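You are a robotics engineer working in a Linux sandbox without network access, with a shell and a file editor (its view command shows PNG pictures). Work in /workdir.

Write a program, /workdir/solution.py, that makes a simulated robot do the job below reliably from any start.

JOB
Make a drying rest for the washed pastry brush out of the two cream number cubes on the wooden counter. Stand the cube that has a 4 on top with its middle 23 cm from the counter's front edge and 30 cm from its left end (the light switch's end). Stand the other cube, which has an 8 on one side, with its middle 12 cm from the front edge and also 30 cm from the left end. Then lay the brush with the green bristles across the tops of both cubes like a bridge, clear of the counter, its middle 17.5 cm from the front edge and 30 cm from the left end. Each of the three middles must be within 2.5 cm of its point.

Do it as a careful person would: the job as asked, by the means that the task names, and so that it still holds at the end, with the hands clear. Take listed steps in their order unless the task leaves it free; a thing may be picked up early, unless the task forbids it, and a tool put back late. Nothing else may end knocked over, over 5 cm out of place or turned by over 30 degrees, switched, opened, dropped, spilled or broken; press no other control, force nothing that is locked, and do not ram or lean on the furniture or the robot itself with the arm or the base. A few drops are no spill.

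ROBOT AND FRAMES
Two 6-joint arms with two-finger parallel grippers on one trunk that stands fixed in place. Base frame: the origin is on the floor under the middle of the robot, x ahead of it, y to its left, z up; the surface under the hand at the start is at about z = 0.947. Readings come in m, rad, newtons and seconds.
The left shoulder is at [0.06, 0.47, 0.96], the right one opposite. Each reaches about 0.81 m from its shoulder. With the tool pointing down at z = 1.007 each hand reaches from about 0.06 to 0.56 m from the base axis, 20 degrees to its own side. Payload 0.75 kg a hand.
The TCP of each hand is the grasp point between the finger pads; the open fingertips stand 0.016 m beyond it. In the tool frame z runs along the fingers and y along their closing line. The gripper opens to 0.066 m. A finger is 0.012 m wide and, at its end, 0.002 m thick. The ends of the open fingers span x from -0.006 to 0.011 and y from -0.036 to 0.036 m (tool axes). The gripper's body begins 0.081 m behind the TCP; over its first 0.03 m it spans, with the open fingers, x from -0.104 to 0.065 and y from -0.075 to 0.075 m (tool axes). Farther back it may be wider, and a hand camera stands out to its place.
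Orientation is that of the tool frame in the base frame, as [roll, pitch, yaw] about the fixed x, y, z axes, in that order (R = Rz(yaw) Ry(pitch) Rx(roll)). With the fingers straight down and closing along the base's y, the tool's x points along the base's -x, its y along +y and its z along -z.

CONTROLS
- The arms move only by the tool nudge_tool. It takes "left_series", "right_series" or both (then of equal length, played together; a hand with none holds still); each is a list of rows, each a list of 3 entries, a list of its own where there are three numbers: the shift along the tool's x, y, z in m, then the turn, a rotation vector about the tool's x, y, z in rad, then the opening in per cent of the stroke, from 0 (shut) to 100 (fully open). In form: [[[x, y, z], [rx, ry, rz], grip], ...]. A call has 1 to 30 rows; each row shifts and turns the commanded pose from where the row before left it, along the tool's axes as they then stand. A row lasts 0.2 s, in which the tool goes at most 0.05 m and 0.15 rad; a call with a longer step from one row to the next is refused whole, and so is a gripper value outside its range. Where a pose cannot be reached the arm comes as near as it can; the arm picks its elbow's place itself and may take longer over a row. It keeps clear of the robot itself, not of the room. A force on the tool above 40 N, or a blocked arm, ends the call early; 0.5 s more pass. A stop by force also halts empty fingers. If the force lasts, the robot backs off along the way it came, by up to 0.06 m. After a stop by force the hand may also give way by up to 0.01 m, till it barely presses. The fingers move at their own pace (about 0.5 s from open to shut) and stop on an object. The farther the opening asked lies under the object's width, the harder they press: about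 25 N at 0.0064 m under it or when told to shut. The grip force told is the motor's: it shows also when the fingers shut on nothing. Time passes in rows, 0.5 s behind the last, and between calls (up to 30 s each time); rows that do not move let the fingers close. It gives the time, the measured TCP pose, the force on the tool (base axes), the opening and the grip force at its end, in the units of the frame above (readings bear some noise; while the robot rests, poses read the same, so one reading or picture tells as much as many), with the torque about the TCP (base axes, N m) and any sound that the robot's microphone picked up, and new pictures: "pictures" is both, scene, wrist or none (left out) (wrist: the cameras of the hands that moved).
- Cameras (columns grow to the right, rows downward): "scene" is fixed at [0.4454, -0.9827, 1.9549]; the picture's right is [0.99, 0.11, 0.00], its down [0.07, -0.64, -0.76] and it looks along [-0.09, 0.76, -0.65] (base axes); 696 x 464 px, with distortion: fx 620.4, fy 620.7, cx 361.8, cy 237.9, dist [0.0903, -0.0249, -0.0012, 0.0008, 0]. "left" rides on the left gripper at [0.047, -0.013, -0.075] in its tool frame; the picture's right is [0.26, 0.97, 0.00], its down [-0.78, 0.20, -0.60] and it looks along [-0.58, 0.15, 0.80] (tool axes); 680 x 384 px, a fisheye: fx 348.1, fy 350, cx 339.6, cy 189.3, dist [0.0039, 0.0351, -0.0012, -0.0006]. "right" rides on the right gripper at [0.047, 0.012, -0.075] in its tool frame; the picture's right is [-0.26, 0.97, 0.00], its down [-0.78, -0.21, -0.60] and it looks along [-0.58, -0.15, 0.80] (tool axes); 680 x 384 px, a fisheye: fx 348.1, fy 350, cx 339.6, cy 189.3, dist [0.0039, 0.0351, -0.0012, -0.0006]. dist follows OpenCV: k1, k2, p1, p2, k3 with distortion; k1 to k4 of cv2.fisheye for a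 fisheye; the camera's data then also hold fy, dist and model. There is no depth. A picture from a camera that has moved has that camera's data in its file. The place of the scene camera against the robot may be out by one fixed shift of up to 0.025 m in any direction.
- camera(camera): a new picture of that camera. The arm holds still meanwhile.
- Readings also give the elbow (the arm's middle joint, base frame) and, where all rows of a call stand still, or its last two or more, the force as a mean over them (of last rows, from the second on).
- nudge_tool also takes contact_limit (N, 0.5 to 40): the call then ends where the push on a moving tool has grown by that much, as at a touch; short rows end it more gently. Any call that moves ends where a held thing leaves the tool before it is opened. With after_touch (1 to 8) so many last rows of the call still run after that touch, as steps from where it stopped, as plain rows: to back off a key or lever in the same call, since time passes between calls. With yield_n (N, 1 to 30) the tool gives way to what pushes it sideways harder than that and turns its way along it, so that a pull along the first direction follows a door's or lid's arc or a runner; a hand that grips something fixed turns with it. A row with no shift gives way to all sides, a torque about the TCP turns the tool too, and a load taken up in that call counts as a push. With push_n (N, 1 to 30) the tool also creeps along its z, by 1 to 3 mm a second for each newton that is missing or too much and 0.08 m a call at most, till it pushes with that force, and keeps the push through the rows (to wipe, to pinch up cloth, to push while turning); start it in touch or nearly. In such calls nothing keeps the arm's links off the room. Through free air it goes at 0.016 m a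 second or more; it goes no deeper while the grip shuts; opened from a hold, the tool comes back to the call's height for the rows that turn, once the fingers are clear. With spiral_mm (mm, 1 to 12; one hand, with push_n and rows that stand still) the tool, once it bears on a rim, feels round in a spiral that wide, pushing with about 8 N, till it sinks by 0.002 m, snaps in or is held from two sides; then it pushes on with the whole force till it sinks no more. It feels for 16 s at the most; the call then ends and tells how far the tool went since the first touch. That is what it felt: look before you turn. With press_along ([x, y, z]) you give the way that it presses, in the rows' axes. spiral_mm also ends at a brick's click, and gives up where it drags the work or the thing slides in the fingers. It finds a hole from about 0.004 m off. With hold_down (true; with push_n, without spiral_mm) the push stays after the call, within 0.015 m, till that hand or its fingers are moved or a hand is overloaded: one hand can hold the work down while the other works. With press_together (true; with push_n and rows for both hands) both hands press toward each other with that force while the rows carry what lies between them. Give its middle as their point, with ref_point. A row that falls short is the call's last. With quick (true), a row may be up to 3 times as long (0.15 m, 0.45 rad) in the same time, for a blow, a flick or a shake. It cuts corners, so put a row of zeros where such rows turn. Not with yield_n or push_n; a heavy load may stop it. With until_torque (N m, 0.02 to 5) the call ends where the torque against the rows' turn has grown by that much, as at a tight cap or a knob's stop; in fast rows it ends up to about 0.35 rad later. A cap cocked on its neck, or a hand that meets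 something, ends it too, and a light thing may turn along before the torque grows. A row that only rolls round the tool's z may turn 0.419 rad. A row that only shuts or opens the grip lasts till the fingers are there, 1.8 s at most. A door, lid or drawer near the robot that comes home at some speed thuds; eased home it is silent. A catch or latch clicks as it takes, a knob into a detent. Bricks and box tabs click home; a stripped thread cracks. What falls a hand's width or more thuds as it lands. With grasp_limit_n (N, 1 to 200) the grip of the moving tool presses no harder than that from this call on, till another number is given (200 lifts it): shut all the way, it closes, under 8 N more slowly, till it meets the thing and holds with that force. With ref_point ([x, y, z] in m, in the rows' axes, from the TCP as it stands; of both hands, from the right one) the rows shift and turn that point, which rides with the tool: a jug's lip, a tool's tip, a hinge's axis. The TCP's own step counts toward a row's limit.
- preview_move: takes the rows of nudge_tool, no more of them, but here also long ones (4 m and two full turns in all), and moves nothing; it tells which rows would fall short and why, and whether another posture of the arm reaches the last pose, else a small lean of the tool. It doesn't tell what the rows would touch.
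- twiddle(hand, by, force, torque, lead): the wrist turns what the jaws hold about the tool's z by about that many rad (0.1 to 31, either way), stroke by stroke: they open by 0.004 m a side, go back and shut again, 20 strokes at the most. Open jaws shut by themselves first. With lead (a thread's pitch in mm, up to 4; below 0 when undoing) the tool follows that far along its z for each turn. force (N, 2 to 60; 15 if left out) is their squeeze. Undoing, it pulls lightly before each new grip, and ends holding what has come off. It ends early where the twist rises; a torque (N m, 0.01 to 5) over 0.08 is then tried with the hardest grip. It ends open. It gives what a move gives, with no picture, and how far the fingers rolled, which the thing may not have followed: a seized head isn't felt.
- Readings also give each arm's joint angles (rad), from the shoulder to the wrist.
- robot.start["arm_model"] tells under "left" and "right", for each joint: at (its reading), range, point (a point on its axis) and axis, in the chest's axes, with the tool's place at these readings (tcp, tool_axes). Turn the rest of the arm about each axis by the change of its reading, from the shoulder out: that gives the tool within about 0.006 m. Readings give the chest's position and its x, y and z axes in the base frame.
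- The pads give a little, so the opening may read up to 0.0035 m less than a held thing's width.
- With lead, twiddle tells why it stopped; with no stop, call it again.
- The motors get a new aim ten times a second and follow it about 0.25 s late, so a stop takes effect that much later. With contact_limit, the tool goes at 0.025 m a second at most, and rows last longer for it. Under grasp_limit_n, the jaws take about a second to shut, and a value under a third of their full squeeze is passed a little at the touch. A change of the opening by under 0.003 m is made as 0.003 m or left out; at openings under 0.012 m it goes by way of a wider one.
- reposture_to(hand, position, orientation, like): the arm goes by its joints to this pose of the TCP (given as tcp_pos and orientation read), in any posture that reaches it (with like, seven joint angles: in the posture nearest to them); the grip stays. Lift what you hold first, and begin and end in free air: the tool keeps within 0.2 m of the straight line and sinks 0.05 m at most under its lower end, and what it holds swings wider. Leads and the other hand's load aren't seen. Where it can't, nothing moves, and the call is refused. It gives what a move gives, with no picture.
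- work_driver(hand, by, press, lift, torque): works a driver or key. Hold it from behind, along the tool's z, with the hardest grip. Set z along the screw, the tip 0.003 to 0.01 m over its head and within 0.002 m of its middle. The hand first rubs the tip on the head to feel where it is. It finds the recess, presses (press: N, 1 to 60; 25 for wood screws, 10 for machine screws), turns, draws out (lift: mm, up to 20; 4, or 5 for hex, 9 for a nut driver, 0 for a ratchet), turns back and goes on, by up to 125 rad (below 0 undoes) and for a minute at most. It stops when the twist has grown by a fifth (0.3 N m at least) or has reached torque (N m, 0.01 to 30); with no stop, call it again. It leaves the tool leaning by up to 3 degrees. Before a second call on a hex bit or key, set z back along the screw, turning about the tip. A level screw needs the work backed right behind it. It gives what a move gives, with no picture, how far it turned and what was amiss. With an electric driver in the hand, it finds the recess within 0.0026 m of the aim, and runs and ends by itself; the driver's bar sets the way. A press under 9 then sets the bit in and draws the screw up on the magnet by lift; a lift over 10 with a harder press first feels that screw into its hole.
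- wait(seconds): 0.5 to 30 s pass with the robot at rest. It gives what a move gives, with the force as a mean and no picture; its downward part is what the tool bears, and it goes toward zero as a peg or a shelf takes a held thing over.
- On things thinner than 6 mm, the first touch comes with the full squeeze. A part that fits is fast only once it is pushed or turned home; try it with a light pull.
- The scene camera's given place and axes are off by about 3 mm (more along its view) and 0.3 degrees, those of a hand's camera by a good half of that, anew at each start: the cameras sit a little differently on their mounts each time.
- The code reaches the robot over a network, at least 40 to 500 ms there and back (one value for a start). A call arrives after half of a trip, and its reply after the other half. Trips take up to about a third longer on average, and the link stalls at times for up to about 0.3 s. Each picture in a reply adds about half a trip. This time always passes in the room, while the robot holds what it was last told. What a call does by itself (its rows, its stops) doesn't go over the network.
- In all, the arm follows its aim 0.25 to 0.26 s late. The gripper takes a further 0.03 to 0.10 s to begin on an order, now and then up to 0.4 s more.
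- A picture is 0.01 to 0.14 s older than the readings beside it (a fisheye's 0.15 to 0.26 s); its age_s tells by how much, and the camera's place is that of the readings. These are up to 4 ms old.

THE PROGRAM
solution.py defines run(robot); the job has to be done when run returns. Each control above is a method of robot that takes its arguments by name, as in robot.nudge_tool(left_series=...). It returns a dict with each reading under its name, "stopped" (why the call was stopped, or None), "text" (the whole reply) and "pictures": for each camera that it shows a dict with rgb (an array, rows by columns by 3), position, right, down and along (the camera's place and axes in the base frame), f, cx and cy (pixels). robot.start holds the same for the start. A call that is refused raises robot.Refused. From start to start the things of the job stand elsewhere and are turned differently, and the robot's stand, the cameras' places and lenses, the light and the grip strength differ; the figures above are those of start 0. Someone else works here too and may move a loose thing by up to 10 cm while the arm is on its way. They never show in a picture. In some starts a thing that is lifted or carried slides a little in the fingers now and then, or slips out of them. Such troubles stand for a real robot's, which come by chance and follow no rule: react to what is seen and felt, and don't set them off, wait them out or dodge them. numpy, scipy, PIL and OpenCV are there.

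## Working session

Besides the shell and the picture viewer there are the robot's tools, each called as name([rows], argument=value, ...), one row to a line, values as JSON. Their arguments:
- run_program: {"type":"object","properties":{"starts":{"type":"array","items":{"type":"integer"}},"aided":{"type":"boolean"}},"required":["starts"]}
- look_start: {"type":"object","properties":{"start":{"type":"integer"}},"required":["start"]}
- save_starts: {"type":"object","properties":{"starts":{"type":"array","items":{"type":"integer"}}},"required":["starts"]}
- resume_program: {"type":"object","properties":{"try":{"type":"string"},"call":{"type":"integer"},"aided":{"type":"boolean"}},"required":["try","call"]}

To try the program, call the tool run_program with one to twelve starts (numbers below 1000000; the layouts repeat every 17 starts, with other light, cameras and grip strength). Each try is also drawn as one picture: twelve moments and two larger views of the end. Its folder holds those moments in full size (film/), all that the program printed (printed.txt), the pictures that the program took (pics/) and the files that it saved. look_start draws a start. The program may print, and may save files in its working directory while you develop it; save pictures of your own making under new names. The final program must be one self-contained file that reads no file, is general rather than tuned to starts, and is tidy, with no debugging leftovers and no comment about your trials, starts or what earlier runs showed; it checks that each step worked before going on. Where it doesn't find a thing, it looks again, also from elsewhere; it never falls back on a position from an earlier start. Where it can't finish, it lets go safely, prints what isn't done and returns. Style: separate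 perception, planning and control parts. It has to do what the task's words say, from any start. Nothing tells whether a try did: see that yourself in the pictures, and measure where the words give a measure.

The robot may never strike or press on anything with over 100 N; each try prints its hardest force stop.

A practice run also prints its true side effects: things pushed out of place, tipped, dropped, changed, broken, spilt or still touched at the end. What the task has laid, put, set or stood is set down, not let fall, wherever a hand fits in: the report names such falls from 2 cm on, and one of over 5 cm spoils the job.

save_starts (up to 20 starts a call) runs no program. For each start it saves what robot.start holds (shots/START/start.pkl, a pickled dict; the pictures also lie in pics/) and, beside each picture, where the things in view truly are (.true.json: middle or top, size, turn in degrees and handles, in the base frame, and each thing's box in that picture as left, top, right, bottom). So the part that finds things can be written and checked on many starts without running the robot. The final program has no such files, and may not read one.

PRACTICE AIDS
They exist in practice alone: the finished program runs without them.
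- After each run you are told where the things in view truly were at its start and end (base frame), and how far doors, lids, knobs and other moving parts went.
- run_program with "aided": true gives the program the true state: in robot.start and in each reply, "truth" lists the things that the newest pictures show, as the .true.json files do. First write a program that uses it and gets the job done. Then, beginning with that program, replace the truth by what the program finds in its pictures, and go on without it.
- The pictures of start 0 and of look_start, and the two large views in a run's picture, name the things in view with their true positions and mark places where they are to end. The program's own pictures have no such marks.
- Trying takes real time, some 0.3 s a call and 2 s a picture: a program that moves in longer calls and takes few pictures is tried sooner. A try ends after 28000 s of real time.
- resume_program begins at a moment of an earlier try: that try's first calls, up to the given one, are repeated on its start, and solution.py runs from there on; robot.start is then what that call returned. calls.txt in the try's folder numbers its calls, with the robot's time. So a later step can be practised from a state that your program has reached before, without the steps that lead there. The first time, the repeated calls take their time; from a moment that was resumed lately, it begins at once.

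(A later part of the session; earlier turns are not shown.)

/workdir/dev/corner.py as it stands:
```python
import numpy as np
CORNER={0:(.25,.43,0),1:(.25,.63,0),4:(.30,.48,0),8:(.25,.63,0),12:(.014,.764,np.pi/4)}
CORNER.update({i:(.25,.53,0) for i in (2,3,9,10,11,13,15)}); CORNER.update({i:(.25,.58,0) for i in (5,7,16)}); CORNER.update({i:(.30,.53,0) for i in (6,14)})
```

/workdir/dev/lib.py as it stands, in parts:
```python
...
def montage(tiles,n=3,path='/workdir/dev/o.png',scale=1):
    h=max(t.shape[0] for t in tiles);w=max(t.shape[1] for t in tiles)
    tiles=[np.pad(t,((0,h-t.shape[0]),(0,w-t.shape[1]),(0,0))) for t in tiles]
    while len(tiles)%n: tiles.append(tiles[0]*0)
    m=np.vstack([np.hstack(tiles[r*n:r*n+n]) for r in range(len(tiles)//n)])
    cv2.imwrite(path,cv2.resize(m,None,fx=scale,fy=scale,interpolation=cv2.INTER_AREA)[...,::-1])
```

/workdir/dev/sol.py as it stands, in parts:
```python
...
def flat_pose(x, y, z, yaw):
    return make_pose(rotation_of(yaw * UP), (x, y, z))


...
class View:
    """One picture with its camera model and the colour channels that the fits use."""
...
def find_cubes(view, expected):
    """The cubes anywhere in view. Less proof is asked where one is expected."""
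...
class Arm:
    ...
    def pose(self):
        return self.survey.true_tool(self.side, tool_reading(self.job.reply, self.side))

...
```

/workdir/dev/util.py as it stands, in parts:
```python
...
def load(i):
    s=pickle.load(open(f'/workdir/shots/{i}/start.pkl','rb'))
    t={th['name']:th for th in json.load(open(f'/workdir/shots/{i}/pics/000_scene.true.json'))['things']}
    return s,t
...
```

```bash
cd /workdir/dev; cat > v20.py <<'EOF'
from lib import *
from corner import CORNER
import os
def pic(run,name):
    p=json.load(open(f'/workdir/runs/{run}/pics/{name}.json')); p['rgb']=cv2.imread(f'/workdir/runs/{run}/pics/{name}.png')[...,::-1].copy(); return p
E={136:((.486,.137),(.371,.138),(.425,.142)),137:((.478,.328),(.361,.329),(.421,.332)),138:(None,(.37,.234),(.417,.236)),139:((.48,.225),(.366,.234),(.421,.235)),
140:((.531,.171),(.422,.183),(.472,.182)),153:((.482,.136),(.373,.137),(.426,.138)),154:((.479,.33),(.365,.334),(.42,.333)),155:((.479,.227),(.368,.233),(.421,.234)),
156:((.479,.226),(.363,.23),(.421,.23)),157:((.531,.177),(.414,.174),(.473,.176))}
for s,ps in E.items():
    x,y,a=CORNER[s%17]
    print(s,[p and round(1e3*np.linalg.norm(np.array(p)-(x+d,y-.3))) for p,d in zip(ps,(.23,.12,.175))],'mm')
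run='020_start138'; names=sorted(f[:-4] for f in os.listdir(f'/workdir/runs/{run}/pics') if f.endswith('png')); print(names[-16:])
for n in [n for n in names if 'scene' in n][-7:]:
    p=pic(run,n); p.setdefault('f',p.get('fx')); v=S.View(p,'scene')
    cs=S.find_cubes(v,[S.flat_pose(.48,.23,.972,0),S.flat_pose(.37,.234,.972,0)])
    print(n,[(c.pose[:2,3].round(3).tolist(),round(c.fourness,2)) for c in cs])
tiles=[pic(run,n)['rgb'] for n in names[-6:-2]]
run='020_start140'; names=sorted(f[:-4] for f in os.listdir(f'/workdir/runs/{run}/pics') if f.endswith('png'))
for n in names:
    if 'left' in n or 'right' in n: print(n,np.round(pic(run,n)['position'],3),end='; ')
montage(tiles,2,scale=.9)
EOF
python v20.py; awk '$2>125 && $2<265' ../runs/020_start140/calls.txt | awk '{printf "%s:%s%s ",$1,$2,substr($4,1,1)}'
```

```text
136 [9, 8, 12] mm
137 [3, 9, 4] mm
138 [None, 4, 10] mm
139 [5, 6, 6] mm
140 [9, 4, 4] mm
153 [6, 8, 8] mm
154 [1, 6, 6] mm
155 [3, 4, 6] mm
156 [4, 7, 4] mm
157 [3, 8, 4] mm
['145_scene', '146_left', '149_scene', '150_left', '153_scene', '154_left', '167_scene', '168_left', '175_scene', '176_left', '193_scene', '194_left', '196_scene', '197_left', '200_scene', '201_left']
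149_scene [([0.368, 0.25], -0.21), ([0.483, 0.249], 0.3)]
153_scene [([0.368, 0.251], -0.21), ([0.483, 0.248], 0.3)]
167_scene [([0.367, 0.25], -0.25), ([0.483, 0.248], 0.3)]
175_scene [([0.483, 0.248], 0.0), ([0.368, 0.249], 0.0)]
193_scene [([0.482, 0.249], 0.16), ([0.369, 0.249], 0.0)]
196_scene [([0.483, 0.248], 0.13), ([0.368, 0.249], 0.0)]
200_scene []
000_left [0.245 0.287 1.226]; 000_right [ 0.253 -0.457  1.233]; 005_left [0.353 0.198 1.184]; 010_left [0.4   0.417 1.165]; 015_left [0.319 0.355 1.17 ]; 020_left [0.295 0.105 1.114]; 025_left [0.377 0.108 1.048]; 041_left [0.437 0.111 1.002]; 053_left [0.347 0.291 1.032]; 072_left [0.214 0.29  1.089]; 077_left [0.507 0.462 1.093]; 081_left [0.54  0.436 1.065]; 090_left [0.565 0.392 1.02 ]; 100_left [0.449 0.171 1.066]; 120_left [0.369 0.169 1.084]; 125_left [0.351 0.115 1.116]; 130_left [0.408 0.079 1.062]; 145_left [0.303 0.155 1.148]; 149_left [0.346 0.111 1.116]; 153_left [0.407 0.08  1.063]; 157_left [0.49  0.04  0.996]; 163_left [0.425 0.179 1.114]; 167_left [0.469 0.132 1.06 ]; 172_left [0.53  0.068 0.994]; 205_left [0.397 0.219 1.105]; 210_right [ 0.404 -0.147  1.095]; 214_right [ 0.455 -0.124  1.054]; 218_right [ 0.446 -0.113  1.052]; 225_right [ 0.508 -0.049  0.991]; 233_right [ 0.342 -0.02   1.02 ]; 259_right [ 0.229 -0.131  1.082]; 265_left [0.313 0.119 1.117]; 270_left [0.337 0.098 1.085]; 274_left [0.366 0.069 1.037]; 283_left [0.349 0.179 1.072]; 303_left [0.279 0.179 1.1  ]; 308_left [0.283 0.29  1.135]; 313_left [0.336 0.285 1.077]; 326_left [0.377 0.28  1.034]; 334_left [0.418 0.178 1.117]; 348_left [0.336 0.188 1.168]; 351_left [0.336 0.188 1.169]; 355_left [0.245 0.462 1.234]; 90:126.0n 91:126.9n 92:127.9n 93:128.8n 94:129.8n 95:130.7n 96:131.6n 97:132.6n 98:133.7n 99:136.1n 100:137.3w 101:137.6c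 102:138.0c 103:140.5n 104:142.5n 105:143.7w 106:143.9c 107:144.3c 108:147.2n 109:148.1n 110:149.3w 111:149.6c 112:150.0c 113:151.9n 114:153.0n 115:154.4n 116:159.3n 117:161.3n 118:163.2n 119:165.3n 120:166.3n 121:167.2n 122:171.4n 123:172.6w 124:172.9c 125:173.3c 126:176.3n 127:177.5w 128:177.8c 129:178.2c 130:180.9n 131:182.2w 132:182.4c 133:182.8c 134:188.7n 135:189.9w 136:190.2c 137:190.6c 138:194.3n 139:195.5n 140:197.6n 141:198.9w 142:199.1c 143:199.5c 144:202.2n 145:203.5w 146:203.7c 147:204.1c 148:206.2n 149:211.2n 150:212.4w 151:212.7c 152:213.1c 153:215.4n 154:216.9n 155:218.5n 156:219.8n 157:220.8n 158:221.7n 159:222.7n 160:223.6n 161:224.6n 162:225.5n 163:226.4n 164:227.4n 165:228.3n 166:229.3n 167:230.2n 168:231.2n 169:232.1n 170:233.1n 171:234.0n 172:234.9n 173:235.9n 174:236.8n 175:237.8n 176:238.8n 177:239.7n 178:240.8n 179:242.0n 180:245.9n 181:247.2w 182:247.4c 183:247.8c 184:253.1n 185:257.2n 186:258.5w 187:258.7c 188:259.1c 189:261.7n 190:262.9w 191:263.2c 192:263.6c 
```

View /workdir/dev/o.png

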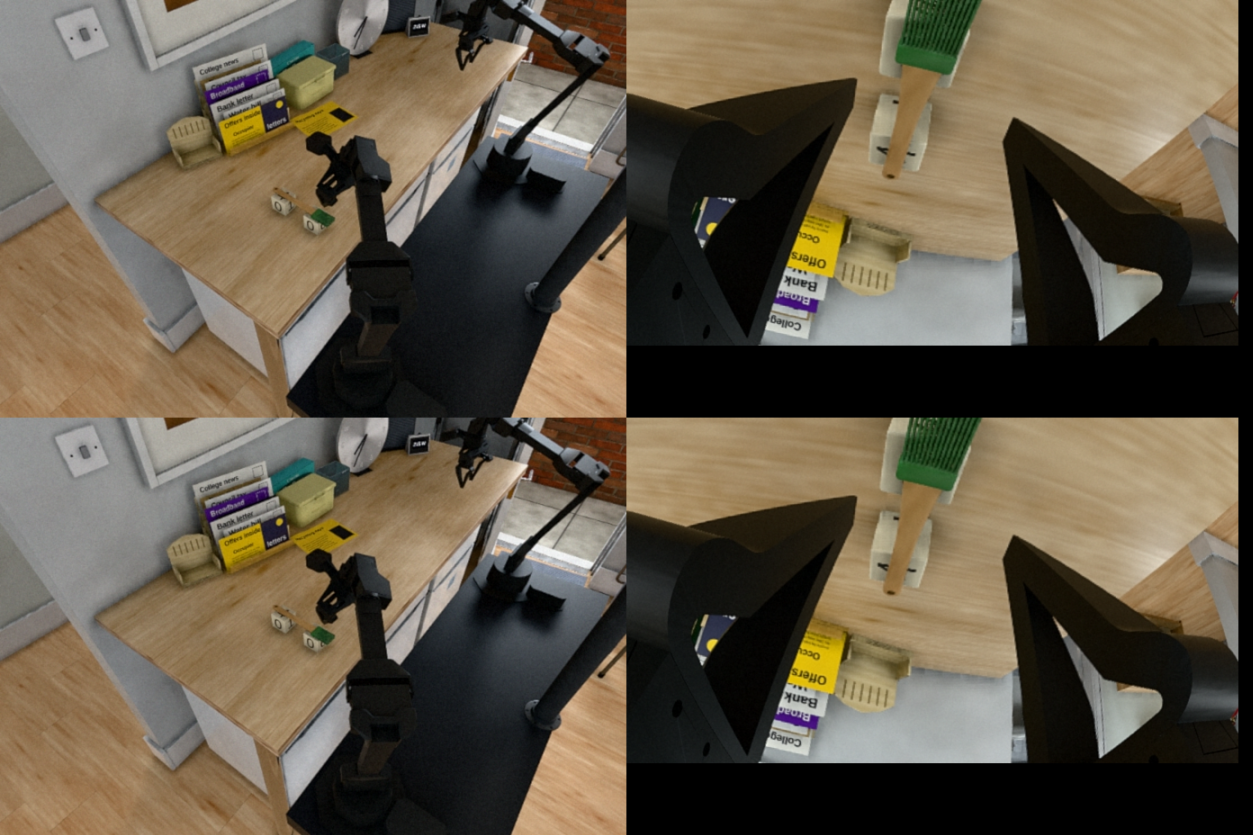

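```bash
cd /workdir/dev; cat > v21.py <<'EOF'
from lib import *
r='/workdir/runs/020_start140/pics/'
tiles=[]
for n in ['129_scene','130_left','144_scene','145_left','156_scene','157_left','162_scene','163_left','171_scene','172_left','204_scene','205_left']:
    im=cv2.imread(r+n+'.png')[...,::-1].copy(); im=im[40:424,:680].copy() if 'scene' in n else im
    cv2.putText(im,n,(5,20),0,.7,(0,255,255),2); tiles.append(im)
montage(tiles,4,scale=.7)
EOF
python v21.py
```

```text
(no output)
```

View /workdir/dev/o.png

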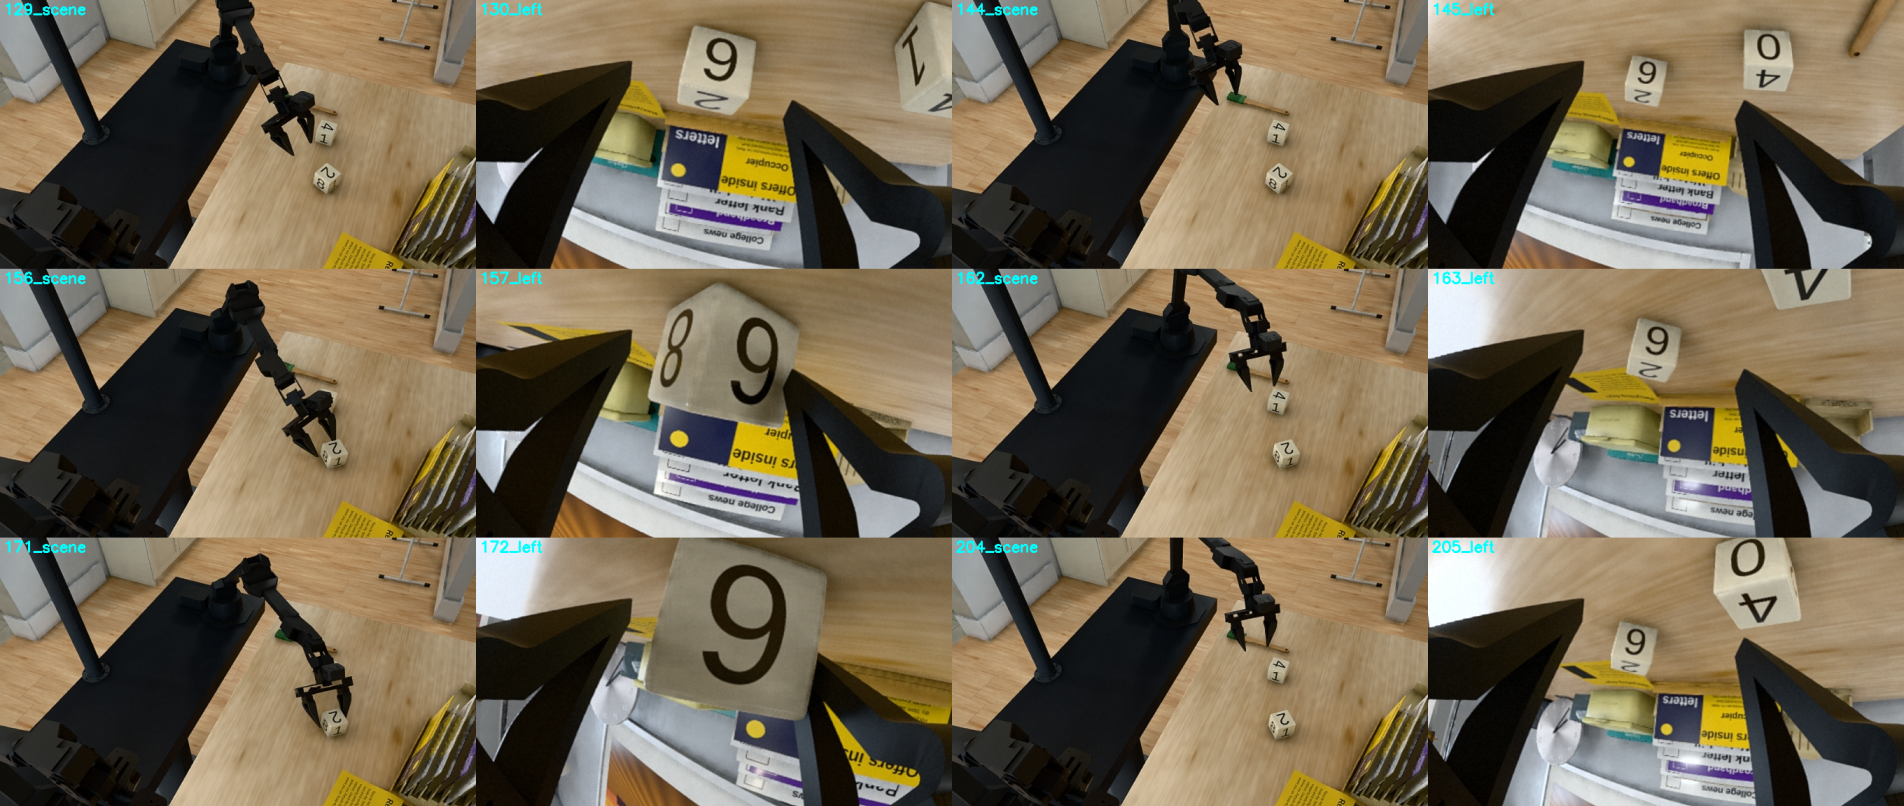

